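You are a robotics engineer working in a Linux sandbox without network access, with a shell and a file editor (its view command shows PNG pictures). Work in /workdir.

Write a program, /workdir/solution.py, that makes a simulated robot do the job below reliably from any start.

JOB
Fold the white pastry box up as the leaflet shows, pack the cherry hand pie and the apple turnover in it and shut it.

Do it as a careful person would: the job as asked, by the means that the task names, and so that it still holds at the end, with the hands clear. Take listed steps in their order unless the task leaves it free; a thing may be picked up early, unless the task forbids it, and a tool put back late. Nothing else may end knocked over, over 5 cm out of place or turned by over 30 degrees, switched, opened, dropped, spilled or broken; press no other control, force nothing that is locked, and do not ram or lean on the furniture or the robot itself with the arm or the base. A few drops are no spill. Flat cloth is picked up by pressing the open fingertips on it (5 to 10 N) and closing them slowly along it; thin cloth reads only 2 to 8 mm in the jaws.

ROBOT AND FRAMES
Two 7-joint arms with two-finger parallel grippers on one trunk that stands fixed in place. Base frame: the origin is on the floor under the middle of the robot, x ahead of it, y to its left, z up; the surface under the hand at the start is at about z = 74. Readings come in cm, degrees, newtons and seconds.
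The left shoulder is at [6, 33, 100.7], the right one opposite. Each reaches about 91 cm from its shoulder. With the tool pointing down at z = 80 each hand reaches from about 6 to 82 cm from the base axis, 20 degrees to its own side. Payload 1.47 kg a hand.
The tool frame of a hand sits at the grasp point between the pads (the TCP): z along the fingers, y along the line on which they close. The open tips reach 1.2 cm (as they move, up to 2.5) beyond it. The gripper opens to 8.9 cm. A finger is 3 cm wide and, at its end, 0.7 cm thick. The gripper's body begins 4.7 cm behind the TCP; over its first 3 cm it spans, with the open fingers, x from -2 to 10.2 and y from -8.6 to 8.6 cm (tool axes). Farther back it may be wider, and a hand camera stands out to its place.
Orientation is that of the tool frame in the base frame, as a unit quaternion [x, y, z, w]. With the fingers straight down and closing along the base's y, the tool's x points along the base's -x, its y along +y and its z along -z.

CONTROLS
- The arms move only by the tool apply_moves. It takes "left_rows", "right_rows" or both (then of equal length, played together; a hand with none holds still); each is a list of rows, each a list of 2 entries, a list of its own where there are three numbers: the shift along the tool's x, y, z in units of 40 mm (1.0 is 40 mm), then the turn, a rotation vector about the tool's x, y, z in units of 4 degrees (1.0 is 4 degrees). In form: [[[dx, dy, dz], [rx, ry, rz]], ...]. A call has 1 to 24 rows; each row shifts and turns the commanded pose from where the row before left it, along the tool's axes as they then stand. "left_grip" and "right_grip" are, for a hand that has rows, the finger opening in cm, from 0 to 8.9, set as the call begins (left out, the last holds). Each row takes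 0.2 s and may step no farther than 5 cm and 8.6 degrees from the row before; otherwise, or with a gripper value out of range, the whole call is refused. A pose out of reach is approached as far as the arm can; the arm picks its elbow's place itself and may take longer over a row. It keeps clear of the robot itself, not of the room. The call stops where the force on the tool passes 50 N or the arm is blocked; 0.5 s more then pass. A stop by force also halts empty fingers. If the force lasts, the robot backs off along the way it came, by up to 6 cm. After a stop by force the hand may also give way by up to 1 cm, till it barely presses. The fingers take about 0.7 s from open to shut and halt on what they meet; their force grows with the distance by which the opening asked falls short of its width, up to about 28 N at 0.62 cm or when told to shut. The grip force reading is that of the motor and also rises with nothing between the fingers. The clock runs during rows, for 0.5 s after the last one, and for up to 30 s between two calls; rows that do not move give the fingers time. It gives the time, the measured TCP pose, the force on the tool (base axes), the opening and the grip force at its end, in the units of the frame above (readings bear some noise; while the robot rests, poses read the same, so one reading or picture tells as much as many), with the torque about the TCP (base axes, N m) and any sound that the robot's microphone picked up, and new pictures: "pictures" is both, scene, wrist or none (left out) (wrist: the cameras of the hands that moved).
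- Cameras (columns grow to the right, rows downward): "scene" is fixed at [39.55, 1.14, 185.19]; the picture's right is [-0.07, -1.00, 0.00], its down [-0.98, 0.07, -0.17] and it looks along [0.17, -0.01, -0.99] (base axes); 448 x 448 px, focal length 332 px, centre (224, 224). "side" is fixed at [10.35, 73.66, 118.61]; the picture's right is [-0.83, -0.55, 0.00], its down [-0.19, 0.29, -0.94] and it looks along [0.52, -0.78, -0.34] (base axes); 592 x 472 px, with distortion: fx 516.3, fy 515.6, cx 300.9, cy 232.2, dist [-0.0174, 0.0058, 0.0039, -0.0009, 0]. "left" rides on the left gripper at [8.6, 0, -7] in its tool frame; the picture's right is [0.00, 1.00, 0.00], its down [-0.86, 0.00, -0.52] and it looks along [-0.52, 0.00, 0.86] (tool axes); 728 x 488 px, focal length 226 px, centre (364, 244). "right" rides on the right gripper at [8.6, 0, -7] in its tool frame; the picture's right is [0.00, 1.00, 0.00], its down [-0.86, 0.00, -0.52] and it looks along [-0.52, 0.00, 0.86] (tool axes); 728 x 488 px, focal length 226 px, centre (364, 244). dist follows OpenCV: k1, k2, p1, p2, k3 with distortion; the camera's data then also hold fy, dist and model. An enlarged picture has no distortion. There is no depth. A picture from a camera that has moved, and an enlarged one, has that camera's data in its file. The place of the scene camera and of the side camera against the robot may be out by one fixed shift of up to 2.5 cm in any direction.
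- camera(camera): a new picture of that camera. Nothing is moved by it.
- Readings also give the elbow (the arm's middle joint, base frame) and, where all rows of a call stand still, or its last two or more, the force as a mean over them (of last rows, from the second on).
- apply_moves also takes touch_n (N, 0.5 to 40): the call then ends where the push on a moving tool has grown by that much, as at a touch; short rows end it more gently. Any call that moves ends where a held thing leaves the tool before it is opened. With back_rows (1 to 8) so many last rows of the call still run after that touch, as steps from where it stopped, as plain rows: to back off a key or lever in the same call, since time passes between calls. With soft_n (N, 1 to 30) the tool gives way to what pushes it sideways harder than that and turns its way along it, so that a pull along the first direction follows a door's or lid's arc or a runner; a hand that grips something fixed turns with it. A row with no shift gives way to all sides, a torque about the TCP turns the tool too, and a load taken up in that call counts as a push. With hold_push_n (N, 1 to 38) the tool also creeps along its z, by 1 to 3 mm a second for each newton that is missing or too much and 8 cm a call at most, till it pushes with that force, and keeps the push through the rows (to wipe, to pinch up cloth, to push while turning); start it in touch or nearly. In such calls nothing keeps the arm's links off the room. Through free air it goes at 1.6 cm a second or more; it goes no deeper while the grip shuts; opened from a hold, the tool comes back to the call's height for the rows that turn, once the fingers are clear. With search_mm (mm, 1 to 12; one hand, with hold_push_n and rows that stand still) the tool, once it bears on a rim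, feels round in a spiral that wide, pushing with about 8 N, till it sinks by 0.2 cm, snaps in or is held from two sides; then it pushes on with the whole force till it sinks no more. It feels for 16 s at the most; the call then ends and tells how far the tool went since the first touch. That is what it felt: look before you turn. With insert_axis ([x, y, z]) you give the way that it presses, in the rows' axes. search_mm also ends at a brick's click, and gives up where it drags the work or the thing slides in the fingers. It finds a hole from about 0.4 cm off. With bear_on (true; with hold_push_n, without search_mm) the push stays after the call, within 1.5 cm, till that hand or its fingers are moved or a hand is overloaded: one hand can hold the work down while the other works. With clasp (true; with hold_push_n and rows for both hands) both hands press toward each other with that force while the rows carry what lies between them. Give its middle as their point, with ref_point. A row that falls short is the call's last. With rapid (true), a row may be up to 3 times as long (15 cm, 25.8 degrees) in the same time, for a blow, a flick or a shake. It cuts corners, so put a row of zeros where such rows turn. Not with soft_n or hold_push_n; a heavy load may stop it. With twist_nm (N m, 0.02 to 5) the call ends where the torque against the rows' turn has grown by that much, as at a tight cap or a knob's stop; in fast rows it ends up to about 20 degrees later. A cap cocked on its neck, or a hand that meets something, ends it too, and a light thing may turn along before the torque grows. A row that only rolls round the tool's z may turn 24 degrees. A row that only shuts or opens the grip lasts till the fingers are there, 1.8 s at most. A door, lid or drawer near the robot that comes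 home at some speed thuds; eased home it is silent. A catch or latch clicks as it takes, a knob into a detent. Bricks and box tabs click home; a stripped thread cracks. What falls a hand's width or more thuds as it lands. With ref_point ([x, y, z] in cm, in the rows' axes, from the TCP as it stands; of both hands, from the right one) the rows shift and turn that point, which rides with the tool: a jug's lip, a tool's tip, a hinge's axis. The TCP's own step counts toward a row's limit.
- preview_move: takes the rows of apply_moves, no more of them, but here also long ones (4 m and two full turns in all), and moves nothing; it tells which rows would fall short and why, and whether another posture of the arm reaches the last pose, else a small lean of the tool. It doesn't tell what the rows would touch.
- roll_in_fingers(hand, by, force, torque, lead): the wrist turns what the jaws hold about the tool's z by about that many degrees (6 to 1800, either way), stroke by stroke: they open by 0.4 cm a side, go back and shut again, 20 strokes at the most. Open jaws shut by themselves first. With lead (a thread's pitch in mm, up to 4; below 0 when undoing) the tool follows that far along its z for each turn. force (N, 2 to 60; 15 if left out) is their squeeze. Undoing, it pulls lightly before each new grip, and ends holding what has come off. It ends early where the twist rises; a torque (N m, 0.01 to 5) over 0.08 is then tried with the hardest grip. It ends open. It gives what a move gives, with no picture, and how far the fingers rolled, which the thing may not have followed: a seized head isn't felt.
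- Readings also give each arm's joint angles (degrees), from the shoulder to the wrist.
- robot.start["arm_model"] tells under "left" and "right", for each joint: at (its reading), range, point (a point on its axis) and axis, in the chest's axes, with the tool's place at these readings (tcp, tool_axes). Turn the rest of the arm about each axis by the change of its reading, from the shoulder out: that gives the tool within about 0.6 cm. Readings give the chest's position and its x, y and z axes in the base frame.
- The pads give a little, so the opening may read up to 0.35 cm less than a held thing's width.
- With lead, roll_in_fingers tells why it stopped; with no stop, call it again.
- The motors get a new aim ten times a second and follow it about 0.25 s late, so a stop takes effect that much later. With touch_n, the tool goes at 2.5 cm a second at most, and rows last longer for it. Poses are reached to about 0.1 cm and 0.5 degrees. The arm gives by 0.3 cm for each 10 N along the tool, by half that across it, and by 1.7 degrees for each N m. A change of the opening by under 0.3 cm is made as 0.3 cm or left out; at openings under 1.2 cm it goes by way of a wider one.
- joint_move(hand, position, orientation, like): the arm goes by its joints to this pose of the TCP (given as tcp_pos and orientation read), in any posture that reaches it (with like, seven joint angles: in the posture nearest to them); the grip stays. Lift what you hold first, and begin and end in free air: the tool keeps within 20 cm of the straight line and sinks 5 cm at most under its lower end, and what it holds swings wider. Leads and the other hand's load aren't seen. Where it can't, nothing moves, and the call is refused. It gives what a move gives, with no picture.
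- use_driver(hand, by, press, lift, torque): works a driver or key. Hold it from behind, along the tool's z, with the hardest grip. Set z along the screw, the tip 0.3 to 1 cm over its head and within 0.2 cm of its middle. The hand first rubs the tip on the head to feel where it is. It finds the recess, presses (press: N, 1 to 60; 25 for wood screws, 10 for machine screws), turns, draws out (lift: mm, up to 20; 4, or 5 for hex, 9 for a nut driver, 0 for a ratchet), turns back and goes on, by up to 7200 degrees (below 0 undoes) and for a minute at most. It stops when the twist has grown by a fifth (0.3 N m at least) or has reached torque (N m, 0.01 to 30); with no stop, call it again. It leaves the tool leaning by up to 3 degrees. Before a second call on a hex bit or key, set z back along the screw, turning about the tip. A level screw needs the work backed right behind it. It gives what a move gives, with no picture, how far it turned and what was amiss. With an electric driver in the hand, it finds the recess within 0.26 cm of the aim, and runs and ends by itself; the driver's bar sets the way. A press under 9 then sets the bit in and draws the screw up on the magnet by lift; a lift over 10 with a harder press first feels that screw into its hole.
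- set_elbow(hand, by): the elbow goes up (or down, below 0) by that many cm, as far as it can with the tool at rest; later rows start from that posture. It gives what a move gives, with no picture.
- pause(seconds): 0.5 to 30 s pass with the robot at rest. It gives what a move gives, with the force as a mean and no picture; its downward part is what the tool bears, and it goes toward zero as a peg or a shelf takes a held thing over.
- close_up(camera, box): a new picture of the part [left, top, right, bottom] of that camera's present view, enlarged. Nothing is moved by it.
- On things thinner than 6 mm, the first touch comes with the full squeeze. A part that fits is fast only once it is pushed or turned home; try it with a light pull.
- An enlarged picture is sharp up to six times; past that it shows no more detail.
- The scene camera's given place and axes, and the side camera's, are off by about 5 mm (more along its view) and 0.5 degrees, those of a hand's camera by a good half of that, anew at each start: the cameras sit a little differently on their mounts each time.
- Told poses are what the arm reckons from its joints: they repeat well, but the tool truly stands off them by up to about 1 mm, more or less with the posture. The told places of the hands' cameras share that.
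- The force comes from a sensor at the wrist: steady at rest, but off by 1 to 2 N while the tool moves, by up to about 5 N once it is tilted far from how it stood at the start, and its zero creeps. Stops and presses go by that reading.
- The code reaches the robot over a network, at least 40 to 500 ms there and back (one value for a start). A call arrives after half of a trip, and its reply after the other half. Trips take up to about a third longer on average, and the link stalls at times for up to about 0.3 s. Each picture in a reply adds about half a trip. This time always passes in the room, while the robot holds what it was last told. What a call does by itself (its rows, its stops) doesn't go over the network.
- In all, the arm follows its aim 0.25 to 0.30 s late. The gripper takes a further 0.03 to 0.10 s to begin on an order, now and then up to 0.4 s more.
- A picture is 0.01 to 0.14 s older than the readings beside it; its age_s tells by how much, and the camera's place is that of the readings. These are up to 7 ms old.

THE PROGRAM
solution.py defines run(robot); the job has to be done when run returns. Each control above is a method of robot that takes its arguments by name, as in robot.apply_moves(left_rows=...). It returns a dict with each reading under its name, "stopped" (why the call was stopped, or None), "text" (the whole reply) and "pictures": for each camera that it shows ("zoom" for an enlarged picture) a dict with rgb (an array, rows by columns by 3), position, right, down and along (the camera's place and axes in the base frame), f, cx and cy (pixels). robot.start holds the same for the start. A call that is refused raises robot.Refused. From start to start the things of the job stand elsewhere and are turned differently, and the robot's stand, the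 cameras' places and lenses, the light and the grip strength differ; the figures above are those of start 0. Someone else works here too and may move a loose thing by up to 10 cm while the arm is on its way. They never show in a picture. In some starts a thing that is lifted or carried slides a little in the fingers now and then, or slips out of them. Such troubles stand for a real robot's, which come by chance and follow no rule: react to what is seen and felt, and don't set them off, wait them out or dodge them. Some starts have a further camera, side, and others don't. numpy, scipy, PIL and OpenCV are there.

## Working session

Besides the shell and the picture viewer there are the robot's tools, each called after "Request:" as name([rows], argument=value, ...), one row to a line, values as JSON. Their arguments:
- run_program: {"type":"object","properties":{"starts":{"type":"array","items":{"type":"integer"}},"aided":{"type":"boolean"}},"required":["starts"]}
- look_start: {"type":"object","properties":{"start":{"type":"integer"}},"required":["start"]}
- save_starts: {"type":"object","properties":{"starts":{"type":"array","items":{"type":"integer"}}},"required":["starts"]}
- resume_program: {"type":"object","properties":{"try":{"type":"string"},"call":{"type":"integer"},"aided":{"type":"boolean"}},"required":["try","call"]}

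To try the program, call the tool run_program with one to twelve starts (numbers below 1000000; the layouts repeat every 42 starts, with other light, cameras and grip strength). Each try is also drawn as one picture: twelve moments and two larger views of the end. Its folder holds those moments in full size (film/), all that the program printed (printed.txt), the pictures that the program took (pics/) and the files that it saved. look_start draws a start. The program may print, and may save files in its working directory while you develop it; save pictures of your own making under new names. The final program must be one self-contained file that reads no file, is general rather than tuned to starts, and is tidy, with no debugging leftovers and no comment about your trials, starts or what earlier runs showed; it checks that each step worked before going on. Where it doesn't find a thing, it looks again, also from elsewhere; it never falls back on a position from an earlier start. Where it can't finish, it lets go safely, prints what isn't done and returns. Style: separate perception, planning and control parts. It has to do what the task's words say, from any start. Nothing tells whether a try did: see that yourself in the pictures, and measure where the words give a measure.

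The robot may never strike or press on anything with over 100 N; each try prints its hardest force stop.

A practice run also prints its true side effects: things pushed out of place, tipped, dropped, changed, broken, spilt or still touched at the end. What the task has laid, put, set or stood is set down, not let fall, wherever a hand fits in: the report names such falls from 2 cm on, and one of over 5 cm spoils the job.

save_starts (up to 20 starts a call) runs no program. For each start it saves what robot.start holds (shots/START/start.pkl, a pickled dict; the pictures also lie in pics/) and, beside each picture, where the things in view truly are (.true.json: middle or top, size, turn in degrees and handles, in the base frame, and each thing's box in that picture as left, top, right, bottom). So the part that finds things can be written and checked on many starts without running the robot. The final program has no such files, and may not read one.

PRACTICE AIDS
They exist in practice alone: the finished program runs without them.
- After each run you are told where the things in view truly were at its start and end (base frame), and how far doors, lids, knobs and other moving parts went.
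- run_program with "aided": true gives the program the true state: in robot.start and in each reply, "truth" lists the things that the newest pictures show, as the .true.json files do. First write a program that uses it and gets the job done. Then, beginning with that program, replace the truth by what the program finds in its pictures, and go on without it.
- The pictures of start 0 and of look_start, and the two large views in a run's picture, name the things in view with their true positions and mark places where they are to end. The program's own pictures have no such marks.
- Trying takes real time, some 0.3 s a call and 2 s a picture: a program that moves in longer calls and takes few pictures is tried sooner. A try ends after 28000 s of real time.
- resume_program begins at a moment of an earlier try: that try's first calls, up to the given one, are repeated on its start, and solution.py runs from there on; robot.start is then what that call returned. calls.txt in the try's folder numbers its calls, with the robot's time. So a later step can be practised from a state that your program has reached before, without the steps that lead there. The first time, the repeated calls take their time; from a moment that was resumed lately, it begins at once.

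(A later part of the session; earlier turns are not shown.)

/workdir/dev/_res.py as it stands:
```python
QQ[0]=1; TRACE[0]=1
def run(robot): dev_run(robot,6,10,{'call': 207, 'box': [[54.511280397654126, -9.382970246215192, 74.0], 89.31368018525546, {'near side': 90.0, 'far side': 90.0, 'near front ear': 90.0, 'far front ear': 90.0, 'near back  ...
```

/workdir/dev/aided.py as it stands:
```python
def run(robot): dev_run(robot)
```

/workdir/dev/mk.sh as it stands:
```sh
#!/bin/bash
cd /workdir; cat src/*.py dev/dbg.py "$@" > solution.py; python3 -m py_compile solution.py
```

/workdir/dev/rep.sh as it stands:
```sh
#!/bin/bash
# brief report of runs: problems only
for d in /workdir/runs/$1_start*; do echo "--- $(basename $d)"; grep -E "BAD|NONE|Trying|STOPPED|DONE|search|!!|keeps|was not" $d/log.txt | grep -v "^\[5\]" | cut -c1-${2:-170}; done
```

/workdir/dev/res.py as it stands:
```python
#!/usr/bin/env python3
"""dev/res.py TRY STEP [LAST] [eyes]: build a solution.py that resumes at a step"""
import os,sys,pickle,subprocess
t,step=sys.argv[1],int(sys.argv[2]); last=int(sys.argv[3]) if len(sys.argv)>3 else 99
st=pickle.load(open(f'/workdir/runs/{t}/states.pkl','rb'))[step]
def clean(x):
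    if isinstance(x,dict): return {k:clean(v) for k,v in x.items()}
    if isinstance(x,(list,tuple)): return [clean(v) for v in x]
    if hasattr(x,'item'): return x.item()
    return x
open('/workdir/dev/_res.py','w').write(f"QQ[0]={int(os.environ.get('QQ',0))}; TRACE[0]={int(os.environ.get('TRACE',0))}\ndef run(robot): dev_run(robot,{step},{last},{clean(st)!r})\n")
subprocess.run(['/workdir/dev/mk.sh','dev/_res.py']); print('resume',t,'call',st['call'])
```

```bash
cd /workdir; grep -v "^   " runs/055_start1/log.txt | cut -c1-170; sed -n '/== 10/,$p' runs/055_start1/log.txt | cut -c1-170; grep -h "slipped" runs/*/log.txt | sort | uniq -c; grep -l slipped runs/*/log.txt
```

```text
== 6 raising the back wall @207
[213] 437s l (54.7,-9.1,89) NS=91 FS=89 NFE=90 FFE=90 NBE=76 FBE=77 FW=89 WT=90 IW=90 | q 0.98 err +0.02 +0.17 +0.3  cpu 0.1
[219] 451s l (54.7,-9.1,89) NBE=94 | q 0.96 err +0.01 +0.17 +0.3  cpu 0.3
[225] 468s l (54.7,-9.1,89) FBE=93 | q 0.97 err +0.04 +0.08 +0.4  cpu 0.3
[229] pastries c [74.2 20.2] 178 err 0.2 +6 a [ 85.  -36.8] -119 err 0.3 -2
[230] joint_move right [ 32 -43 -15 141 -26  51  29] -> [-2 32 -1 64  1 61 -1] dt 5.0 
[232] pastries a [ 85.2 -36.8] -117 err 0.2 +0
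[239] pastries a [ 72.3 -36.2] -106 err 0.2 +1
[242] 498s lr (54.5,-9.2,89)  | q 0.99 err +0.05 +0.10 +0.2  cpu 0.1
[252] 517s lr (51.5,-13.3,90)  | q 0.98 err +0.05 +0.02 -0.4  cpu 0.1
[258] 529s l (51.7,-13.1,90)  | q 0.94 err +0.07 +0.13 -0.4  cpu 0.0
[266] 557s l (51.7,-13.0,90) BW=28 | q 0.96 err -0.03 +0.22 -0.4  cpu 0.4
== 7 folding the lid's wings and flap @266
[275] 576s l (51.7,-13.0,90) FWG=44 | q 0.96 err +0.01 +0.11 -0.4  cpu 0.2
[284] 593s l (51.7,-12.9,89) FL=59 | q 0.96 err +0.02 +0.13 -0.5  cpu 0.2
[304] 649s lr (51.8,-12.9,89) BW=21 FL=56 NW=92 FWG=96 | q 0.95 err -0.00 -0.03 +0.4  cpu 1.4
== 8 standing the lid up @304
[308] pastries c [74.5 20.2] 178 err 0.5 +6 a [ 72.1 -36.5] -108 err 0.2 -1
[311] 659s lr (51.8,-13.0,89)  | q 0.96 err +0.02 -0.05 +0.4  cpu 0.1
[321] 677s lr (52.0,2.5,94)  | q 0.93 err +0.01 -0.04 +0.2  cpu 0.1
[336] 720s lr (52.0,2.3,94) BW=43 LID=38 | q 0.96 err +0.10 -0.00 +0.1  cpu 1.8
== 9 packing the cherry hand pie @336
[338] joint_move left [-24 -43  11 140  20  50 -23] -> [10 27  1 64 -1 89 10] dt 2.3 
[340] pastries c [74.1 20.2] 173 err 0.1 -0
[354] pastries c [55.7  1.9] 92 err 0.0 -2
[357] 760s lr (52.0,2.3,94)  | q 0.94 err +0.10 +0.01 +0.1  cpu 0.1
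== 10 packing the apple turnover @357
[359] joint_move right [ -1 -42  -7 141  -1  48  -7] -> [ -3  27  -1  64   0  89 105] dt 3.1 
[361] pastries a [ 72.4 -36.1] -106 err 0.3 +1
The apple turnover was not carried all the way, as it slipped out of the fingers.
[374] pastries a [ 71.4 -34.9] -95 err 0.3 -1
[377] 793s lr (52.0,2.3,94)  | q 0.93 err +0.12 -0.00 +0.1  cpu 0.1
[379] joint_move right [ -4 -42  -4 141   3  48  -9] -> [ 1 27 -4 64  2 89 93] dt 2.8 
[381] pastries a [ 71.3 -34.9] -95 err 0.3 -1
[395] pastries c [55.7  1.8] 97 err 0.1 +3 a [48.7  1.6] -85 err 0.3 +1
[398] 832s lr (52.0,2.3,94)  | q 0.94 err +0.09 -0.01 +0.1  cpu 0.1
DONE
== 10 packing the apple turnover @357
   358 R tip [-3.1 36.  36. ] f [-0.3  0.7 -0.4] gap 0.00/21.8 n=7 q [ -2 -42  -6 141   0  47  -8] F tip [ -8.4 -39.8  36. ] f [ 1.  -1.2  0.1] gap 0.00/22.5 n=7 q [ -1 -
[359] joint_move right [ -1 -42  -7 141  -1  48  -7] -> [ -3  27  -1  64   0  89 105] dt 3.1 
   360 F tip [ 17.2 -40.1  10.3] f [ 1.2 -0.1  0.1] gap 7.16/0.0 n=6 q [ -2  44  -2  70   1  67 104] 
[361] pastries a [ 72.4 -36.1] -106 err 0.3 +1
   362 F tip [ 17.6 -39.8   7. ] f [ 1.4 -0.   0.2] gap 7.16/0.0 n=2 q [ -2  47  -2  71   1  62 103] 
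   363 F tip [ 17.6 -39.8   0.2] f [ 1.4 -0.   0.2] gap 7.16/0.0 n=12 q [ -2  52  -2  73   2  55 103] 
   364 F tip [ 17.6 -39.8   0.2] f [ 1.3 -0.2  0. ] gap 5.76/0.1 n=2 q [ -2  52  -2  73   2  55 103] 
   365 F tip [ 17.6 -39.8   0.2] f [1.3 0.  0.1] gap 5.47/0.0 n=2 q [ -2  52  -2  73   2  55 103] 
   366 F tip [ 17.6 -39.8   0.2] f [ 1.3 -0.1  0.1] gap 5.18/0.1 n=2 q [ -2  52  -2  73   2  55 103] 
   367 F tip [ 17.6 -39.8   0.2] f [ 1.1 -0.3  0.5] gap 4.93/0.6 n=2 q [ -2  52  -2  73   2  55 103] 
   368 F tip [ 17.6 -39.9   0.1] f [ 1.   0.  -0.5] gap 4.68/1.3 n=2 q [ -2  52  -2  73   2  55 103] stopped in row 2 (right hand): the held thing left the tool;
   369 F tip [ 17.6 -39.8   0.1] f [1.2 0.  0.1] gap 4.46/4.4 n=2 q [ -2  52  -2  73   2  55 103] stopped in row 2 (right hand): the held thing left the tool;
   370 F tip [ 16.2 -36.8   1.3] f [ 2.1 -0.4  1. ] gap 4.28/0.1 n=15 q [  1  47  -1  79   1  53 103] stopped in row 3 (right hand): the held thing left the tool;
   371 F tip [ 16.3 -36.8   1.4] f [ 1.5 -0.1  0.7] gap 4.00/0.1 n=2 q [  1  47  -1  79   1  53 103] 
The apple turnover was not carried all the way, as it slipped out of the fingers.
   372 F tip [ 16.3 -36.8   1.4] f [ 1.4 -0.2  0.1] gap 5.00/0.2 n=2 q [  1  47  -1  79   1  53 103] 
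   373 F tip [ 16.2 -36.8  11. ] f [ 1.3  0.  -0.6] gap 5.00/0.1 n=4 q [  1  40  -2  75   2  65 103] 
[374] pastries a [ 71.4 -34.9] -95 err 0.3 -1
   375 R tip [-1.6 20.  30.6] f [-0.6  1.2 -0.4] gap 0.00/22.1 n=19 q [  2  -7  11 108   1  80  17] F tip [ -1.6 -21.   30.5] f [ 1.1 -0.5 -0.3] gap 0.00/21.0 n=19 q [ 4 
[377] 793s lr (52.0,2.3,94)  | q 0.93 err +0.12 -0.00 +0.1  cpu 0.1
   378 R tip [-3.1 36.1 35.9] f [-0.4  0.9 -0.3] gap 0.00/21.8 n=6 q [ -2 -42  -6 141   0  47  -8] F tip [ -8.6 -39.7  36.1] f [ 0.7 -1.  -0.3] gap 0.00/20.3 n=6 q [ -4 -
[379] joint_move right [ -4 -42  -4 141   3  48  -9] -> [ 1 27 -4 64  2 89 93] dt 2.8 
   380 F tip [ 16.6 -38.4  10.1] f [ 1.3  0.1 -0.4] gap 7.20/0.1 n=6 q [ 1 42 -4 73  3 65 92] 
[381] pastries a [ 71.3 -34.9] -95 err 0.3 -1
   382 F tip [ 16.6 -38.4   7.3] f [ 1.4 -0.1  0.1] gap 7.20/0.0 n=2 q [ 1 44 -4 76  3 61 92] 
   383 F tip [ 16.6 -38.6   0.1] f [ 1.2 -0.1  0.2] gap 7.20/0.1 n=12 q [ 1 50 -4 77  4 53 92] 
   384 F tip [ 16.6 -38.6   0.1] f [1.  0.  0.4] gap 5.80/0.0 n=2 q [ 1 50 -4 77  4 53 92] 
   385 F tip [ 16.6 -38.6   0.1] f [1.1 0.  0.3] gap 5.51/0.0 n=2 q [ 1 50 -4 77  4 53 92] 
   386 F tip [ 16.6 -38.6   0.1] f [ 1.2 -0.1  0.3] gap 5.18/0.0 n=2 q [ 1 50 -4 77  4 53 92] 
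   387 F tip [ 16.6 -38.6   0.1] f [ 1.  -0.2  0.2] gap 4.93/0.0 n=2 q [ 1 50 -4 77  4 53 92] 
   388 F tip [ 16.6 -38.6   0.2] f [ 1.2 -0.1  0.6] gap 4.54/1.7 n=2 q [ 1 50 -4 77  4 53 92] 
   389 F tip [ 16.6 -38.6   0.2] f [1.3 0.  0.3] gap 4.54/5.1 n=2 q [ 1 50 -4 77  4 53 92] stopped in row 2 (right hand): the held thing left the tool;
   390 F tip [  6.9 -16.1   1.3] f [ 1.5  0.2 -0.5] gap 4.28/2.3 n=15 q [ 21  34  -1 102   1  44 106] 
   391 F tip [-3.6 -0.8  7.2] f [ 1.7 -0.3 -0.6] gap 4.28/2.9 n=13 q [ 36  23   3 109  -2  48 126] 
   392 F tip [-3.5 -0.8  0.5] f [ 1.3  0.1 -0.3] gap 4.28/3.0 n=12 q [ 37  31   2 110  -2  39 126] 
   393 F tip [-3.5 -0.8  0.4] f [ 1.3 -0.1  0.2] gap 5.26/0.1 n=2 q [ 37  31   2 110  -2  39 126] 
   394 F tip [-3.6 -0.8 11.2] f [ 1.6 -0.   0.3] gap 5.26/0.0 n=5 q [ 37  20   2 107  -1  54 126] 
[395] pastries c [55.7  1.8] 97 err 0.1 +3 a [48.7  1.6] -85 err 0.3 +1
   396 R tip [-1.6 20.  30.6] f [-0.3  1.3 -0.2] gap 0.00/22.2 n=18 q [  2  -7  11 108   1  79  17] F tip [ -1.5 -21.   30.5] f [ 1.4 -0.2  0.2] gap 0.00/22.5 n=18 q [ 20
[398] 832s lr (52.0,2.3,94)  | q 0.94 err +0.09 -0.01 +0.1  cpu 0.1
DONE
      1 The apple turnover was not carried all the way, as it slipped out of the fingers.
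      1 The cherry hand pie was not carried all the way, as it slipped out of the fingers.
runs/052_start1/log.txt
runs/055_start1/log.txt
```

```bash
cd /workdir; dev/mk.sh dev/aided.py
```

```text
(no output)
```

Request:
run_program(starts=[0,2,3,4,5,6], aided=true)

```text
start 0: the program ran to its end; ended at 868 s after 394 calls; force stops 0; side effects: none; picture: runs/056_start0/film.png
truly, at the start (base frame, cm): white pastry box middle [57.7, -13.8, 74.1], turned 58.0 degrees; cherry hand pie middle [71.8, 32.7, 75.0], turned -139.0 degrees; white pastry box inside top [57.6, -13.7, 74.2], turned 58.0 degrees; apple turnover middle [54.7, -45.5, 75.0], turned 65.0 degrees; white pastry box right lid wing middle [43.6, 7.8, 74.1], turned to 0.0 degrees (shut 90.0, open 0.0); white pastry box right back ear middle [54.1, 2.4, 74.1], turned to 0.0 degrees (shut 90.0, open 0.0); white pastry box lid middle [38.2, -1.6, 74.1], turned to -0.0 degrees (shut 90.0, open 0.0); white pastry box back wall middle [47.8, -7.6, 74.1], turned to 0.0 degrees (shut 90.0, open 0.0); white pastry box lid flap middle [29.0, 4.1, 74.1], turned to -0.0 degrees (shut 90.0, open 0.0); white pastry box right side middle [64.0, -3.7, 74.1], turned to -0.0 degrees (shut 90.0, open 0.0); white pastry box left back ear middle [41.7, -17.6, 74.1], turned to 0.0 degrees (shut 90.0, open 0.0); white pastry box left lid wing middle [32.1, -10.7, 74.1], turned to 0.0 degrees (shut 90.0, open 0.0); white pastry box left side middle [51.5, -23.8, 74.1], turned to 0.0 degrees (shut 90.0, open 0.0); white pastry box left front ear middle [61.4, -29.9, 74.1], turned to -0.0 degrees (shut 90.0, open 0.0); white pastry box right front ear middle [73.9, -9.9, 74.1], turned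 to -0.0 degrees (shut 90.0, open 0.0); white pastry box front wall middle [67.7, -19.9, 74.1], turned to -0.0 degrees (shut 90.0, open 0.0)
truly, at the end (base frame, cm): white pastry box middle [48.5, -1.9, 74.1], turned 0.0 degrees; cherry hand pie middle [52.0, -2.4, 75.2], turned -89.0 degrees; white pastry box inside top [48.5, -1.8, 74.2], turned 0.0 degrees; apple turnover middle [45.0, -2.5, 75.2], turned 90.0 degrees; white pastry box wall top middle [48.5, -10.7, 79.5], turned to 85.9 degrees (shut 90.0, open 0.0); white pastry box back wall middle [48.4, 7.1, 76.8], turned to 87.9 degrees (shut 90.0, open 0.0); white pastry box front wall middle [48.5, -10.9, 76.8], turned to 89.5 degrees (shut 90.0, open 0.0); white pastry box left back ear middle [42.2, 6.8, 76.8], turned to 89.5 degrees (shut 90.0, open 0.0); white pastry box inner wall middle [48.5, -10.4, 76.9], turned to 93.3 degrees (shut 90.0, open 0.0); white pastry box left front ear middle [42.4, -10.7, 76.8], turned to 89.6 degrees (shut 90.0, open 0.0); white pastry box lid flap middle [48.5, -10.0, 76.7], turned to 86.2 degrees (shut 90.0, open 0.0); white pastry box right back ear middle [54.7, 6.9, 76.8], turned to 89.6 degrees (shut 90.0, open 0.0); white pastry box right front ear middle [54.7, -10.6, 76.8], turned to 89.6 degrees (shut 90.0, open 0.0); white pastry box lid middle [48.5, -1.4, 79.2], turned to 93.8 degrees (shut 90.0, open 0.0); white pastry box left lid wing middle [39.9, -1.8, 77.1], turned to 93.7 degrees (shut 90.0, open 0.0); white pastry box left side middle [39.4, -2.0, 76.8], turned to 90.0 degrees (shut 90.0, open 0.0)
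truly, parts that move: white pastry box right lid wing turns from 90 (shut) to 0 (open) degrees: 0 at the start, 0 to 171.6 on the way, 94.3 at the end; white pastry box right back ear turns from 90 (shut) to 0 (open) degrees: 0 at the start, -77.1 to 165.3 on the way, 89.6 at the end; white pastry box lid turns from 90 (shut) to 0 (open) degrees: -0 at the start, -3.6 to 93.8 on the way, 93.8 at the end; white pastry box back wall turns from 90 (shut) to 0 (open) degrees: 0 at the start, 0 to 90.5 on the way, 87.9 at the end; white pastry box lid flap turns from 90 (shut) to 0 (open) degrees: -0 at the start, -0 to 109.8 on the way, 86.2 at the end; white pastry box right side turns from 90 (shut) to 0 (open) degrees: -0 at the start, -0 to 163 on the way, 89.4 at the end; white pastry box left back ear turns from 90 (shut) to 0 (open) degrees: 0 at the start, -81.8 to 165.8 on the way, 89.5 at the end; white pastry box left lid wing turns from 90 (shut) to 0 (open) degrees: 0 at the start, 0 to 169.6 on the way, 93.7 at the end
@394 DONE

start 2: the program ran to its end; ended at 853 s after 396 calls; force stops 0; side effects: none; picture: runs/056_start2/film.png
truly, at the start (base frame, cm): white pastry box middle [54.3, -4.6, 74.1], turned 180.0 degrees; cherry hand pie middle [88.2, 31.3, 75.0], turned -24.0 degrees; white pastry box inside top [54.3, -4.7, 74.2], turned 180.0 degrees; apple turnover middle [65.3, -50.1, 75.0], turned 3.0 degrees
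truly, at the end (base frame, cm): white pastry box middle [52.2, -2.1, 74.1], turned 176.0 degrees; cherry hand pie middle [48.7, -1.0, 75.2], turned 86.0 degrees; white pastry box inside top [52.2, -2.2, 74.2], turned 176.0 degrees; apple turnover middle [55.7, -1.7, 75.2], turned 86.0 degrees; white pastry box wall top middle [52.8, 6.6, 79.5], turned to 85.6 degrees (shut 90.0, open 0.0); white pastry box back wall middle [51.5, -11.2, 76.8], turned to 87.8 degrees (shut 90.0, open 0.0); white pastry box front wall middle [52.9, 6.8, 76.8], turned to 89.5 degrees (shut 90.0, open 0.0); white pastry box inner wall middle [52.8, 6.3, 76.9], turned to 93.6 degrees (shut 90.0, open 0.0); white pastry box right back ear middle [45.3, -10.3, 76.8], turned to 89.6 degrees (shut 90.0, open 0.0); white pastry box lid flap middle [52.8, 6.0, 77.0], turned to 87.0 degrees (shut 90.0, open 0.0); white pastry box right front ear middle [46.7, 7.1, 76.8], turned to 89.6 degrees (shut 90.0, open 0.0); white pastry box left back ear middle [57.7, -11.3, 76.8], turned to 89.6 degrees (shut 90.0, open 0.0); white pastry box left front ear middle [59.0, 6.1, 76.8], turned to 89.6 degrees (shut 90.0, open 0.0); white pastry box lid middle [52.1, -2.7, 79.4], turned to 92.9 degrees (shut 90.0, open 0.0); white pastry box right lid wing middle [43.6, -1.6, 77.2], turned to 93.9 degrees (shut 90.0, open 0.0); white pastry box right side middle [43.1, -1.4, 76.8], turned to 89.3 degrees (shut 90.0, open 0.0)
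truly, parts that move: white pastry box right lid wing turns from 90 (shut) to 0 (open) degrees: 0 at the start, 0 to 170.7 on the way, 93.9 at the end; white pastry box lid turns from 90 (shut) to 0 (open) degrees: 0 at the start, -2 to 92.9 on the way, 92.9 at the end; white pastry box lid flap turns from 90 (shut) to 0 (open) degrees: 0 at the start, 0 to 109.2 on the way, 87 at the end; white pastry box right back ear turns from 90 (shut) to 0 (open) degrees: 0 at the start, -79.7 to 165.6 on the way, 89.6 at the end; white pastry box back wall turns from 90 (shut) to 0 (open) degrees: -0 at the start, -0 to 90.5 on the way, 87.8 at the end; white pastry box left lid wing turns from 90 (shut) to 0 (open) degrees: 0 at the start, 0 to 170.1 on the way, 93.7 at the end; white pastry box inner wall turns from 90 (shut) to 0 (open) degrees: -0 at the start, -0 to 130.4 on the way, 93.6 at the end; white pastry box wall top turns from 90 (shut) to 0 (open) degrees: -0 at the start, -0.1 to 88.4 on the way, 85.6 at the end
@396 DONE

start 3: the program ran to its end; ended at 996 s after 440 calls; force stops 0; side effects: none; picture: runs/056_start3/film.png
truly, at the start (base frame, cm): white pastry box middle [64.0, -7.8, 74.1], turned 13.0 degrees; cherry hand pie middle [62.7, 39.3, 75.0], turned 47.0 degrees; white pastry box inside top [64.0, -7.6, 74.2], turned 13.0 degrees; apple turnover middle [86.2, -29.6, 75.0], turned 160.0 degrees; white pastry box left lid wing middle [48.2, 12.6, 74.1], turned to 0.0 degrees (shut 90.0, open 0.0); white pastry box left front ear middle [55.1, -21.7, 74.1], turned to -0.0 degrees (shut 90.0, open 0.0); white pastry box left side middle [52.5, -10.4, 74.1], turned to 0.0 degrees (shut 90.0, open 0.0); white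 pastry box lid flap middle [56.4, 25.2, 74.1], turned to 0.0 degrees (shut 90.0, open 0.0); white pastry box lid middle [58.9, 14.6, 74.1], turned to 0.0 degrees (shut 90.0, open 0.0); white pastry box left back ear middle [49.9, 0.9, 74.1], turned to 0.0 degrees (shut 90.0, open 0.0); white pastry box back wall middle [61.4, 3.6, 74.1], turned to -0.0 degrees (shut 90.0, open 0.0); white pastry box front wall middle [66.6, -19.1, 74.1], turned to -0.0 degrees (shut 90.0, open 0.0); white pastry box wall top middle [67.3, -22.0, 74.1], turned to -0.0 degrees (shut 90.0, open 0.0); white pastry box inner wall middle [67.9, -24.8, 74.1], turned to -0.0 degrees (shut 90.0, open 0.0); white pastry box right lid wing middle [69.4, 17.4, 74.1], turned to 0.0 degrees (shut 90.0, open 0.0)
truly, at the end (base frame, cm): white pastry box middle [52.3, 2.5, 74.1], turned 5.0 degrees; cherry hand pie middle [55.9, 2.3, 75.2], turned 94.0 degrees; white pastry box inside top [52.3, 2.6, 74.2], turned 5.0 degrees; apple turnover middle [48.6, 1.6, 75.2], turned 95.0 degrees; white pastry box wall top middle [53.1, -6.2, 79.5], turned to 86.2 degrees (shut 90.0, open 0.0); white pastry box back wall middle [51.6, 11.5, 76.8], turned to 87.9 degrees (shut 90.0, open 0.0); white pastry box front wall middle [53.1, -6.5, 76.8], turned to 89.5 degrees (shut 90.0, open 0.0); white pastry box inner wall middle [53.0, -5.9, 76.9], turned to 93.0 degrees (shut 90.0, open 0.0); white pastry box left back ear middle [45.5, 10.7, 76.7], turned to 89.7 degrees (shut 90.0, open 0.0); white pastry box left front ear middle [47.0, -6.7, 76.7], turned to 89.6 degrees (shut 90.0, open 0.0); white pastry box lid flap middle [53.0, -5.6, 76.7], turned to 86.1 degrees (shut 90.0, open 0.0); white pastry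 box right back ear middle [57.8, 11.7, 76.8], turned to 89.5 degrees (shut 90.0, open 0.0); white pastry box right front ear middle [59.2, -5.7, 76.8], turned to 89.6 degrees (shut 90.0, open 0.0); white pastry box lid middle [52.3, 3.1, 79.2], turned to 93.8 degrees (shut 90.0, open 0.0); white pastry box left lid wing middle [43.8, 2.0, 77.1], turned to 94.0 degrees (shut 90.0, open 0.0); white pastry box left side middle [43.3, 1.8, 76.8], turned to 91.1 degrees (shut 90.0, open 0.0)
truly, parts that move: white pastry box left lid wing turns from 90 (shut) to 0 (open) degrees: 0 at the start, 0 to 169.5 on the way, 94 at the end; white pastry box left front ear turns from 90 (shut) to 0 (open) degrees: -0 at the start, -77.2 to 148.3 on the way, 89.6 at the end; white pastry box left side turns from 90 (shut) to 0 (open) degrees: 0 at the start, 0 to 164.1 on the way, 91.1 at the end; white pastry box lid flap turns from 90 (shut) to 0 (open) degrees: 0 at the start, 0 to 110.2 on the way, 86.1 at the end; white pastry box lid turns from 90 (shut) to 0 (open) degrees: 0 at the start, -3.7 to 93.8 on the way, 93.8 at the end; white pastry box left back ear turns from 90 (shut) to 0 (open) degrees: 0 at the start, -81.1 to 166.5 on the way, 89.7 at the end; white pastry box back wall turns from 90 (shut) to 0 (open) degrees: -0 at the start, -0 to 90.5 on the way, 87.9 at the end; white pastry box front wall turns from 90 (shut) to 0 (open) degrees: -0 at the start, -0 to 90.5 on the way, 89.5 at the end
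@389 The apple turnover was not carried all the way, as it slipped out of the fingers.
@440 DONE

start 4: the program ran to its end; ended at 1087 s after 425 calls; force stops 0; side effects: none; picture: runs/056_start4/film.png
truly, at the start (base frame, cm): white pastry box middle [57.3, 5.6, 74.1], turned 1.0 degrees; cherry hand pie middle [65.4, 49.8, 75.0], turned 150.0 degrees; white pastry box inside top [57.3, 5.7, 74.2], turned 1.0 degrees; apple turnover middle [78.4, -24.9, 75.0], turned -129.0 degrees
truly, at the end (base frame, cm): white pastry box middle [48.5, -1.7, 74.1], turned 0.0 degrees; cherry hand pie middle [52.2, -2.1, 75.2], turned 90.0 degrees; white pastry box inside top [48.5, -1.6, 74.2], turned 0.0 degrees; apple turnover middle [45.0, -2.5, 75.2], turned -89.0 degrees; white pastry box wall top middle [48.5, -10.5, 79.5], turned to 85.6 degrees (shut 90.0, open 0.0); white pastry box back wall middle [48.5, 7.4, 76.8], turned to 87.9 degrees (shut 90.0, open 0.0); white pastry box front wall middle [48.5, -10.7, 76.8], turned to 89.5 degrees (shut 90.0, open 0.0); white pastry box inner wall middle [48.5, -10.2, 76.9], turned to 93.6 degrees (shut 90.0, open 0.0); white pastry box left back ear middle [42.4, 7.0, 76.7], turned to 90.4 degrees (shut 90.0, open 0.0); white pastry box lid flap middle [48.5, -9.8, 76.9], turned to 86.9 degrees (shut 90.0, open 0.0); white pastry box left front ear middle [42.4, -10.4, 76.7], turned to 89.6 degrees (shut 90.0, open 0.0); white pastry box right back ear middle [54.7, 7.0, 76.7], turned to 90.2 degrees (shut 90.0, open 0.0); white pastry box right front ear middle [54.6, -10.5, 76.7], turned to 89.6 degrees (shut 90.0, open 0.0); white pastry box lid middle [48.5, -1.2, 79.4],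 turned to 93.1 degrees (shut 90.0, open 0.0); white pastry box left lid wing middle [39.9, -1.5, 77.2], turned to 94.5 degrees (shut 90.0, open 0.0); white pastry box left side middle [39.5, -1.7, 76.8], turned to 91.2 degrees (shut 90.0, open 0.0)
truly, parts that move: white pastry box left lid wing turns from 90 (shut) to 0 (open) degrees: 0 at the start, 0 to 170 on the way, 94.5 at the end; white pastry box left back ear turns from 90 (shut) to 0 (open) degrees: 0 at the start, -80.4 to 166.5 on the way, 90.4 at the end; white pastry box lid turns from 90 (shut) to 0 (open) degrees: 0 at the start, -2.3 to 93.1 on the way, 93.1 at the end; white pastry box lid flap turns from 90 (shut) to 0 (open) degrees: 0 at the start, 0 to 109.9 on the way, 86.9 at the end; white pastry box back wall turns from 90 (shut) to 0 (open) degrees: -0 at the start, -0 to 90.5 on the way, 87.9 at the end; white pastry box right lid wing turns from 90 (shut) to 0 (open) degrees: 0 at the start, 0 to 169 on the way, 95.8 at the end; white pastry box left side turns from 90 (shut) to 0 (open) degrees: 0 at the start, 0 to 163.9 on the way, 91.2 at the end; white pastry box inner wall turns from 90 (shut) to 0 (open) degrees: -0 at the start, -1.7 to 141.6 on the way, 93.6 at the end
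@425 DONE

start 5: the program ran to its end; ended at 854 s after 402 calls; force stops 0; side effects: none; picture: runs/056_start5/film.png
truly, at the start (base frame, cm): white pastry box middle [57.6, -0.3, 74.1], turned 7.0 degrees; cherry hand pie middle [74.4, 44.0, 75.0], turned 111.0 degrees; white pastry box inside top [57.5, -0.2, 74.2], turned 7.0 degrees; apple turnover middle [81.4, -28.7, 75.0], turned -127.0 degrees; white pastry box left lid wing middle [44.1, 21.7, 74.1], turned to 0.0 degrees (shut 90.0, open 0.0); white pastry box lid middle [54.9, 22.5, 74.1], turned to 0.0 degrees (shut 90.0, open 0.0); white pastry box lid flap middle [53.7, 33.3, 74.1], turned to 0.0 degrees (shut 90.0, open 0.0); white pastry box left back ear middle [44.5, 9.9, 74.1], turned to 0.0 degrees (shut 90.0, open 0.0); white pastry box back wall middle [56.2, 11.3, 74.1], turned to -0.0 degrees (shut 90.0, open 0.0); white pastry box right lid wing middle [65.7, 24.2, 74.1], turned to 0.0 degrees (shut 90.0, open 0.0); white pastry box right back ear middle [67.9, 12.6, 74.1], turned to 0.0 degrees (shut 90.0, open 0.0); white pastry box left side middle [45.8, -1.6, 74.1], turned to 0.0 degrees (shut 90.0, open 0.0); white pastry box right side middle [69.3, 1.0, 74.1], turned to 0.0 degrees (shut 90.0, open 0.0)
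truly, at the end (base frame, cm): white pastry box middle [48.4, -1.6, 74.1], turned 0.0 degrees; cherry hand pie middle [51.9, -2.1, 75.2], turned 90.0 degrees; white pastry box inside top [48.4, -1.5, 74.2], turned 0.0 degrees; apple turnover middle [44.8, -2.4, 75.2], turned -89.0 degrees; white pastry box wall top middle [48.4, -10.3, 79.5], turned to 85.5 degrees (shut 90.0, open 0.0); white pastry box back wall middle [48.4, 7.5, 76.8], turned to 87.9 degrees (shut 90.0, open 0.0); white pastry box front wall middle [48.4, -10.6, 76.8], turned to 89.5 degrees (shut 90.0, open 0.0); white pastry box left back ear middle [42.2, 7.2, 76.8], turned to 89.6 degrees (shut 90.0, open 0.0); white pastry box inner wall middle [48.4, -10.0, 76.9], turned to 93.7 degrees (shut 90.0, open 0.0); white pastry box lid flap middle [48.4, -9.7, 76.9], turned to 86.6 degrees (shut 90.0, open 0.0); white pastry box left front ear middle [42.2, -10.3, 76.8], turned to 89.6 degrees (shut 90.0, open 0.0); white pastry box right back ear middle [54.7, 7.2, 76.8], turned to 89.6 degrees (shut 90.0, open 0.0); white pastry box right front ear middle [54.6, -10.3, 76.8], turned to 89.6 degrees (shut 90.0, open 0.0); white pastry box lid middle [48.4, -1.0, 79.3], turned to 93.3 degrees (shut 90.0, open 0.0); white pastry box left lid wing middle [39.8, -1.4, 77.2], turned to 93.8 degrees (shut 90.0, open 0.0); white pastry box left side middle [39.3, -1.6, 76.8], turned to 89.4 degrees (shut 90.0, open 0.0)
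truly, parts that move: white pastry box left lid wing turns from 90 (shut) to 0 (open) degrees: 0 at the start, 0 to 170.8 on the way, 93.8 at the end; white pastry box lid turns from 90 (shut) to 0 (open) degrees: 0 at the start, -2.2 to 93.3 on the way, 93.3 at the end; white pastry box lid flap turns from 90 (shut) to 0 (open) degrees: 0 at the start, 0 to 110.2 on the way, 86.6 at the end; white pastry box left back ear turns from 90 (shut) to 0 (open) degrees: 0 at the start, -78.4 to 166.4 on the way, 89.6 at the end; white pastry box back wall turns from 90 (shut) to 0 (open) degrees: -0 at the start, -0 to 90.5 on the way, 87.9 at the end; white pastry box right lid wing turns from 90 (shut) to 0 (open) degrees: 0 at the start, 0 to 171.6 on the way, 94.5 at the end; white pastry box right back ear turns from 90 (shut) to 0 (open) degrees: 0 at the start, -76.2 to 164.5 on the way, 89.6 at the end; white pastry box left side turns from 90 (shut) to 0 (open) degrees: 0 at the start, 0 to 163.3 on the way, 89.4 at the end
@402 DONE

start 6: the program ran to its end; ended at 992 s after 416 calls; force stops 0; side effects: none; picture: runs/056_start6/film.png
truly, at the start (base frame, cm): white pastry box middle [56.5, 2.7, 74.1], turned 22.0 degrees; cherry hand pie middle [49.1, 52.5, 75.0], turned 148.0 degrees; white pastry box inside top [56.4, 2.8, 74.2], turned 22.0 degrees; apple turnover middle [63.0, -32.4, 75.0], turned -6.0 degrees; white pastry box lid middle [47.9, 24.0, 74.1], turned to 0.0 degrees (shut 90.0, open 0.0); white pastry box left lid wing middle [37.6, 20.3, 74.1], turned to 0.0 degrees (shut 90.0, open 0.0); white pastry box lid flap middle [43.8, 34.1, 74.1], turned to 0.0 degrees (shut 90.0, open 0.0); white pastry box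 right lid wing middle [57.9, 28.4, 74.1], turned to 0.0 degrees (shut 90.0, open 0.0); white pastry box back wall middle [52.1, 13.5, 74.1], turned to -0.0 degrees (shut 90.0, open 0.0); white pastry box left front ear middle [49.9, -12.5, 74.1], turned to -0.0 degrees (shut 90.0, open 0.0); white pastry box left back ear middle [41.2, 9.0, 74.1], turned to 0.0 degrees (shut 90.0, open 0.0); white pastry box right back ear middle [63.1, 17.8, 74.1], turned to 0.0 degrees (shut 90.0, open 0.0); white pastry box inner wall middle [63.0, -13.6, 74.1], turned to -0.0 degrees (shut 90.0, open 0.0); white pastry box wall top middle [61.9, -10.9, 74.1], turned to -0.0 degrees (shut 90.0, open 0.0); white pastry box front wall middle [60.8, -8.2, 74.1], turned to -0.0 degrees (shut 90.0, open 0.0); white pastry box left side middle [45.5, -1.8, 74.1], turned to 0.0 degrees (shut 90.0, open 0.0)
truly, at the end (base frame, cm): white pastry box middle [44.1, -5.9, 74.1], turned 0.0 degrees; cherry hand pie middle [47.5, -6.6, 75.2], turned 90.0 degrees; white pastry box inside top [44.1, -5.8, 74.2], turned 0.0 degrees; apple turnover middle [40.4, -6.7, 75.2], turned -90.0 degrees; white pastry box wall top middle [44.0, -14.7, 79.5], turned to 86.6 degrees (shut 90.0, open 0.0); white pastry box back wall middle [44.1, 3.1, 76.8], turned to 87.9 degrees (shut 90.0, open 0.0); white pastry box front wall middle [44.0, -14.9, 76.8], turned to 89.5 degrees (shut 90.0, open 0.0); white pastry box inner wall middle [44.0, -14.4, 76.9], turned to 92.6 degrees (shut 90.0, open 0.0); white pastry box left back ear middle [38.0, 2.8, 76.7], turned to 89.9 degrees (shut 90.0, open 0.0); white pastry box lid flap middle [44.0, -14.1, 76.8], turned to 86.3 degrees (shut 90.0, open 0.0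); white pastry box left front ear middle [37.9, -14.6, 76.7], turned to 89.6 degrees (shut 90.0, open 0.0); white pastry box right back ear middle [50.4, 2.8, 76.8], turned to 89.6 degrees (shut 90.0, open 0.0); white pastry box right front ear middle [50.2, -14.7, 76.8], turned to 89.6 degrees (shut 90.0, open 0.0); white pastry box lid middle [44.1, -5.4, 79.3], turned to 93.6 degrees (shut 90.0, open 0.0); white pastry box left lid wing middle [35.5, -5.7, 77.1], turned to 94.5 degrees (shut 90.0, open 0.0); white pastry box left side middle [35.0, -5.9, 76.8], turned to 91.2 degrees (shut 90.0, open 0.0)
truly, parts that move: white pastry box lid turns from 90 (shut) to 0 (open) degrees: 0 at the start, -2.3 to 93.6 on the way, 93.6 at the end; white pastry box left lid wing turns from 90 (shut) to 0 (open) degrees: 0 at the start, 0 to 170.8 on the way, 94.5 at the end; white pastry box lid flap turns from 90 (shut) to 0 (open) degrees: 0 at the start, 0 to 109.9 on the way, 86.3 at the end; white pastry box right lid wing turns from 90 (shut) to 0 (open) degrees: 0 at the start, 0 to 171.9 on the way, 96 at the end; white pastry box back wall turns from 90 (shut) to 0 (open) degrees: -0 at the start, -0 to 90.5 on the way, 87.9 at the end; white pastry box left front ear turns from 90 (shut) to 0 (open) degrees: -0 at the start, -78.2 to 149.4 on the way, 89.6 at the end; white pastry box left back ear turns from 90 (shut) to 0 (open) degrees: 0 at the start, -82 to 166.7 on the way, 89.9 at the end; white pastry box right back ear turns from 90 (shut) to 0 (open) degrees: 0 at the start, -75.6 to 164.4 on the way, 89.6 at the end
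@365 The apple turnover was not carried all the way, as it slipped out of the fingers.
@416 DONE
```

```bash
cd /workdir; dev/rep.sh 056 150; for s in 3 6; do sed -n '/== 10/,/== 11/p' runs/056_start$s/log.txt | cut -c1-140; done; for s in 0 2 3 4 5 6; do grep -o "cpu [0-9.]*" runs/056_start$s/log.txt | awk '{s+=$2; if($2>m)m=$2} END {print s,m}'; done
```

```text
--- 056_start0
[162] 355s lr (48.4,-6.0,90) WT=-16 IW=54 | q 0.97 err -0.10 +0.05 +0.3 BAD WT=-16/1 IW=54/38 cpu 1.0
[168] 367s r (48.6,-6.5,90)  | q 0.97 err -0.24 +0.04 +0.5 BAD WT=-17/1 IW=54/38 cpu 0.1
[178] 389s r (48.6,-6.5,90) NS=92 FS=89 NFE=90 FFE=86 | q 0.98 err -0.14 +0.07 +0.1 BAD WT=-16/1 IW=54/38 cpu 0.7
  !! 201 heard: click, click
[209] 451s lr (48.8,-6.7,90) FFE=90 FW=90 WT=87 IW=68 | q 0.97 err -0.10 +0.11 +0.3 BAD IW=68/90 cpu 1.1
DONE
--- 056_start2
[161] 351s lr (54.0,8.2,-88) WT=-11 IW=50 | q 0.96 err +0.04 -0.20 -0.2 BAD WT=-11/1 cpu 1.1
[167] 363s l (54.4,8.5,-88)  | q 0.96 err -0.00 -0.14 +0.6 BAD IW=51/39 cpu 0.1
  !! 196 heard: click, click
[202] 430s lr (54.5,9.1,-88) NFE=90 FFE=90 FW=90 WT=87 IW=69 | q 0.97 err -0.04 -0.17 -0.2 BAD IW=69/91 cpu 1.0
DONE
--- 056_start3
[178] 405s lr (54.0,-8.6,90) WT=-16 IW=54 | q 0.96 err -0.08 +0.03 +0.1 BAD WT=-16/1 IW=54/38 cpu 1.0
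[184] 418s r (54.3,-8.9,90)  | q 0.98 err -0.02 +0.03 +0.3 BAD WT=-16/1 IW=54/38 cpu 0.1
[194] 443s r (54.2,-8.9,90) NS=93 FS=90 NFE=90 FFE=87 | q 0.96 err -0.06 +0.07 +0.0 BAD WT=-16/1 IW=55/38 cpu 0.7
  !! 218 heard: click, click
[224] 506s lr (53.8,-9.1,91) FFE=90 FW=90 WT=85 IW=69 | q 0.97 err -0.05 -0.04 -0.4 BAD IW=69/90 cpu 1.0
The apple turnover was not carried all the way, as it slipped out of the fingers.
[440] 996s lr (52.2,2.6,95) NS=94 FS=92 BW=90 LID=92 FL=76 | q 0.96 err -0.04 +0.09 -0.4 BAD NBE=95/90 cpu 1.8
DONE
--- 056_start4
[160] 417s lr (48.8,-5.5,90) FW=41 WT=-10 IW=52 | q 0.95 err -0.01 +0.21 +0.5 BAD IW=52/39 cpu 1.1
[166] 432s r (49.0,-5.9,90)  | q 0.91 err -0.09 +0.16 +0.7 BAD IW=52/39 cpu 0.1
[176] 457s r (48.9,-6.0,89) NS=93 FS=91 NFE=87 FFE=86 FW=47 | q 0.88 err -0.18 +0.23 +0.3 BAD FW=47/40 IW=52/39 cpu 0.7
  !! 197 heard: click, click
[206] 528s lr (49.0,-6.0,90) NFE=90 FFE=90 FW=90 WT=95 IW=76 | q 0.98 err +0.06 +0.16 +0.3 BAD IW=76/91 cpu 0.9
[385] pastries c [51.2  0.3] 92 err 2.7 +2 BAD a [ 64.7 -19.7] -68 err 0.3 +1
[425] 1086s lr (48.5,-1.6,90) NS=93 BW=88 LID=93 FL=74 | q 0.96 err -0.02 +0.10 +0.2 BAD FL=74/87 cpu 1.9
DONE
--- 056_start5
  !! 200 heard: click, click
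[402] 853s lr (48.4,-1.5,90) NS=93 FS=92 BW=88 LID=93 FL=74 | q 0.97 err +0.00 +0.13 -0.1 BAD FL=74/87 cpu 1.9
DONE
--- 056_start6
  !! 200 heard: click, click
The apple turnover was not carried all the way, as it slipped out of the fingers.
DONE
== 10 packing the apple turnover @375
[377] joint_move right [  0 -42  -7 141  -1  48  -7] -> [ 2 28  0 63  0 90 25] dt 2.6 
[379] pastries a [ 74.5 -30.7] 162 err 0.2 -0
The apple turnover was not carried all the way, as it slipped out of the fingers.
[392] pastries a [ 74.1 -30.4] 157 err 0.1 -1
[395] 894s lr (52.3,2.7,94)  | q 0.98 err -0.13 +0.08 +0.3  cpu 0.1
[397] joint_move right [  3 -42 -10 141  -4  47  -4] -> [ 4 28 -3 63  2 90 25] dt 2.6 
[399] pastries a [ 74.3 -30.6] 157 err 0.2 -1
[413] pastries c [55.8  2.2] 97 err 0.2 +3 a [48.5  1.5] 97 err 0.2 +2
[416] 935s lr (52.3,2.6,94)  | q 0.96 err -0.14 +0.05 +0.3  cpu 0.1
== 11 shutting the box @416
== 10 packing the apple turnover @351
[353] joint_move right [ 50 -58 -37 138 -46  64  28] -> [ 0 18  1 76  0 85  4] dt 2.6 
[355] pastries a [ 62.8 -32.1] -4 err 0.4 +2
The apple turnover was not carried all the way, as it slipped out of the fingers.
[368] pastries a [ 62.8 -31.3] -4 err 0.4 +2
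[371] 888s lr (43.9,-5.8,90)  | q 0.99 err -0.17 +0.14 -0.2  cpu 0.1
[373] joint_move right [  2 -43  -8 141  -3  47  -5] -> [ 4 19 -4 76  1 85  5] dt 2.4 
[375] pastries a [ 62.9 -31.4] -4 err 0.3 +2
[389] pastries c [47.3 -6.7] 92 err 0.2 +2 a [40.5 -6.5] -90 err 0.2 +0
[392] 932s lr (43.9,-5.8,90)  | q 0.96 err -0.15 +0.13 -0.2  cpu 0.1
== 11 shutting the box @392
17 2.1
16.9 2.1
16.8 2.1
17.4 2.2
16.9 2.1
16.9 2.1
```

View /workdir/runs/056_start3/film.png

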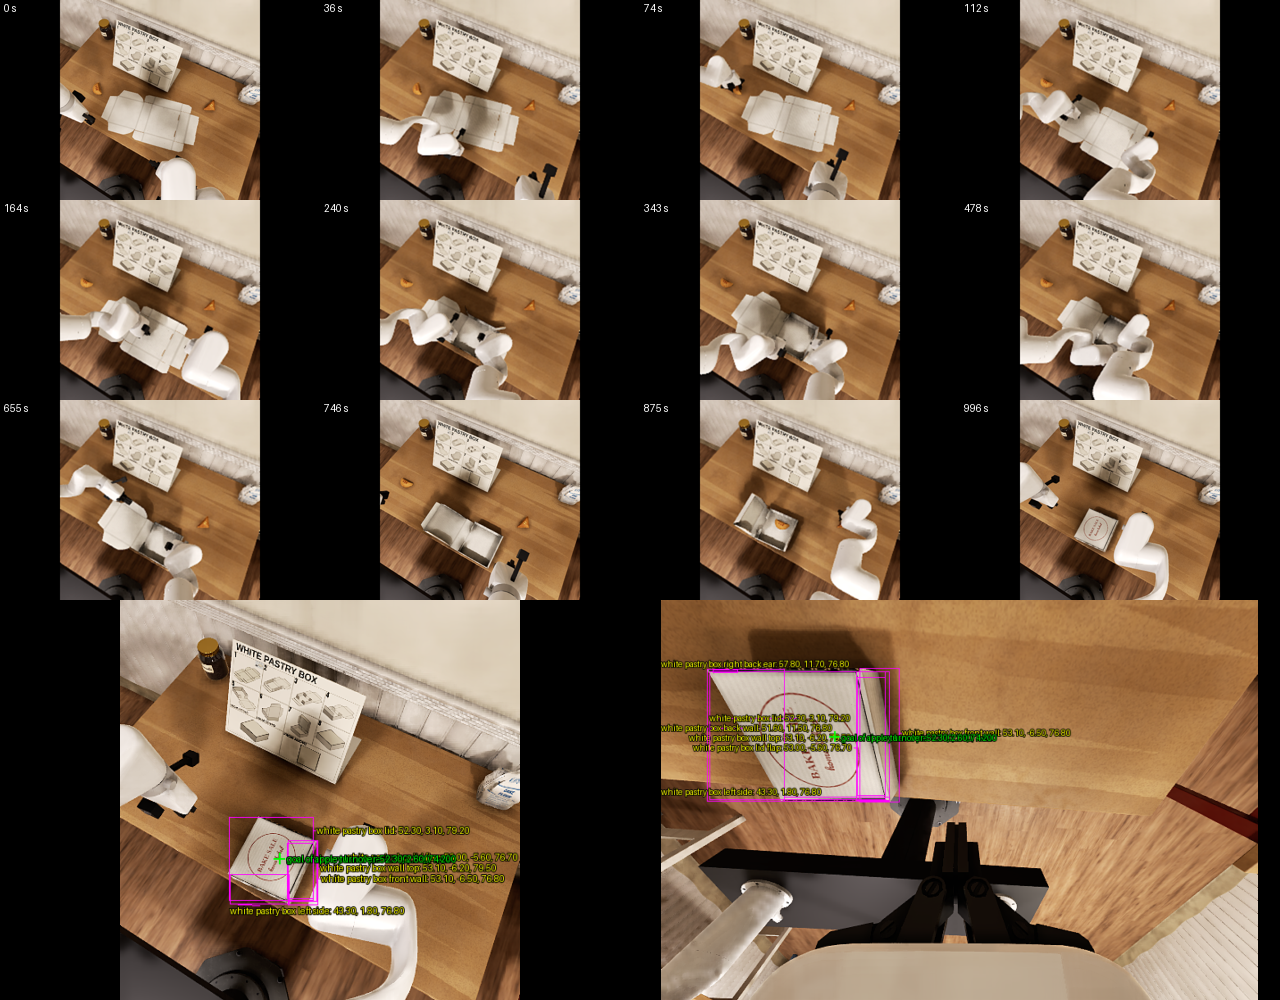

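```bash
cd /workdir; grep "pastries" runs/056_start4/log.txt | cut -c1-120; TRACE=1 dev/res.py 056_start6 10 10
```

```text
== 0 finding the blank and the pastries @0
[5] pastries c [64.7 50. ] 147 err 0.7 -3 a [ 78.4 -25.3] -129 err 0.4 -0
[25] pastries c [64.7 49.6] 147 err 0.7 -3 a [ 78.4 -24.6] -129 err 0.4 -0
[228] pastries c [64.7 49.6] 147 err 0.7 -3 a [ 78.4 -24.6] -129 err 0.4 -0
[231] pastries a [ 78.5 -24.9] -128 err 0.1 +1
[238] pastries a [ 70.9 -26.2] -122 err 0.0 -2
[309] pastries c [65.1 49.6] 147 err 0.4 -3 a [ 71. -26.] -119 err 0.3 +1
[341] pastries c [65.4 49.6] 151 err 0.2 +1
[356] pastries c [52. -2.] 86 err 0.2 -4
[363] pastries a [ 71.2 -26.2] -117 err 0.3 +3
[374] pastries c [52.3 -2.2] 92 err 0.2 +2
[378] pastries c [52.1 -2.5] 94 err 0.3 +4 a [ 64.4 -19.7] -66 err 0.1 +3
[385] pastries c [51.2  0.3] 92 err 2.7 +2 BAD a [ 64.7 -19.7] -68 err 0.3 +1
[398] pastries c [52.4 -2.1] 92 err 0.3 +2 a [45.2 -2.3] -90 err 0.4 +0
resume 056_start6 call 351
```

Request:
resume_program(try="056_start6", call=351, aided=true)

```text
start 6: the program ran to its end; ended at 896 s after 20 calls; force stops 0; side effects: none; picture: runs/057_start6/film.png
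truly, at the start (base frame, cm): white pastry box middle [56.5, 2.7, 74.1], turned 22.0 degrees; cherry hand pie middle [49.1, 52.5, 75.0], turned 148.0 degrees; white pastry box inside top [56.4, 2.8, 74.2], turned 22.0 degrees; apple turnover middle [63.0, -32.4, 75.0], turned -6.0 degrees; white pastry box lid middle [47.9, 24.0, 74.1], turned to 0.0 degrees (shut 90.0, open 0.0); white pastry box left lid wing middle [37.6, 20.3, 74.1], turned to 0.0 degrees (shut 90.0, open 0.0); white pastry box lid flap middle [43.8, 34.1, 74.1], turned to 0.0 degrees (shut 90.0, open 0.0); white pastry box right lid wing middle [57.9, 28.4, 74.1], turned to 0.0 degrees (shut 90.0, open 0.0); white pastry box back wall middle [52.1, 13.5, 74.1], turned to -0.0 degrees (shut 90.0, open 0.0); white pastry box left front ear middle [49.9, -12.5, 74.1], turned to -0.0 degrees (shut 90.0, open 0.0); white pastry box left back ear middle [41.2, 9.0, 74.1], turned to 0.0 degrees (shut 90.0, open 0.0); white pastry box right back ear middle [63.1, 17.8, 74.1], turned to 0.0 degrees (shut 90.0, open 0.0); white pastry box inner wall middle [63.0, -13.6, 74.1], turned to -0.0 degrees (shut 90.0, open 0.0); white pastry box wall top middle [61.9, -10.9, 74.1], turned to -0.0 degrees (shut 90.0, open 0.0); white pastry box front wall middle [60.8, -8.2, 74.1], turned to -0.0 degrees (shut 90.0, open 0.0); white pastry box left side middle [45.5, -1.8, 74.1], turned to 0.0 degrees (shut 90.0, open 0.0)
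truly, at the end (base frame, cm): white pastry box middle [44.1, -5.9, 74.1], turned 0.0 degrees; cherry hand pie middle [47.5, -6.5, 75.2], turned 90.0 degrees; white pastry box inside top [44.1, -5.7, 74.2], turned 0.0 degrees; apple turnover middle [40.5, -6.5, 75.2], turned -91.0 degrees; white pastry box lid flap middle [44.2, 8.0, 96.4], turned to 57.9 degrees (shut 90.0, open 0.0); white pastry box lid middle [44.2, 8.3, 86.4], turned to 35.7 degrees (shut 90.0, open 0.0); white pastry box left lid wing middle [35.6, 6.3, 87.2], turned to 94.6 degrees (shut 90.0, open 0.0); white pastry box right lid wing middle [52.7, 6.2, 87.1], turned to 96.2 degrees (shut 90.0, open 0.0); white pastry box wall top middle [44.0, -14.6, 79.5], turned to 86.6 degrees (shut 90.0, open 0.0); white pastry box back wall middle [44.2, 5.0, 76.0], turned to 45.0 degrees (shut 90.0, open 0.0); white pastry box front wall middle [44.0, -14.8, 76.8], turned to 89.5 degrees (shut 90.0, open 0.0); white pastry box inner wall middle [44.0, -14.3, 76.9], turned to 92.6 degrees (shut 90.0, open 0.0); white pastry box left back ear middle [38.0, 2.7, 76.7], turned to 93.4 degrees (shut 90.0, open 0.0); white pastry box left front ear middle [37.9, -14.6, 76.7], turned to 89.6 degrees (shut 90.0, open 0.0); white pastry box right back ear middle [50.4, 2.9, 76.8], turned to 89.1 degrees (shut 90.0, open 0.0); white pastry box right front ear middle [50.2, -14.6, 76.8], turned to 89.6 degrees (shut 90.0, open 0.0)
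truly, parts that move: white pastry box lid turns from 90 (shut) to 0 (open) degrees: 0 at the start, -2.3 to 69.1 on the way, 35.7 at the end; white pastry box left lid wing turns from 90 (shut) to 0 (open) degrees: 0 at the start, 0 to 170.8 on the way, 94.6 at the end; white pastry box lid flap turns from 90 (shut) to 0 (open) degrees: 0 at the start, 0 to 109.9 on the way, 57.9 at the end; white pastry box right lid wing turns from 90 (shut) to 0 (open) degrees: 0 at the start, 0 to 171.9 on the way, 96.2 at the end; white pastry box back wall turns from 90 (shut) to 0 (open) degrees: -0 at the start, -0 to 90.5 on the way, 45 at the end; white pastry box left front ear turns from 90 (shut) to 0 (open) degrees: -0 at the start, -78.2 to 149.4 on the way, 89.6 at the end; white pastry box left back ear turns from 90 (shut) to 0 (open) degrees: 0 at the start, -82 to 166.7 on the way, 93.4 at the end; white pastry box right back ear turns from 90 (shut) to 0 (open) degrees: 0 at the start, -75.6 to 164.4 on the way, 89.1 at the end
@371 DONE
```

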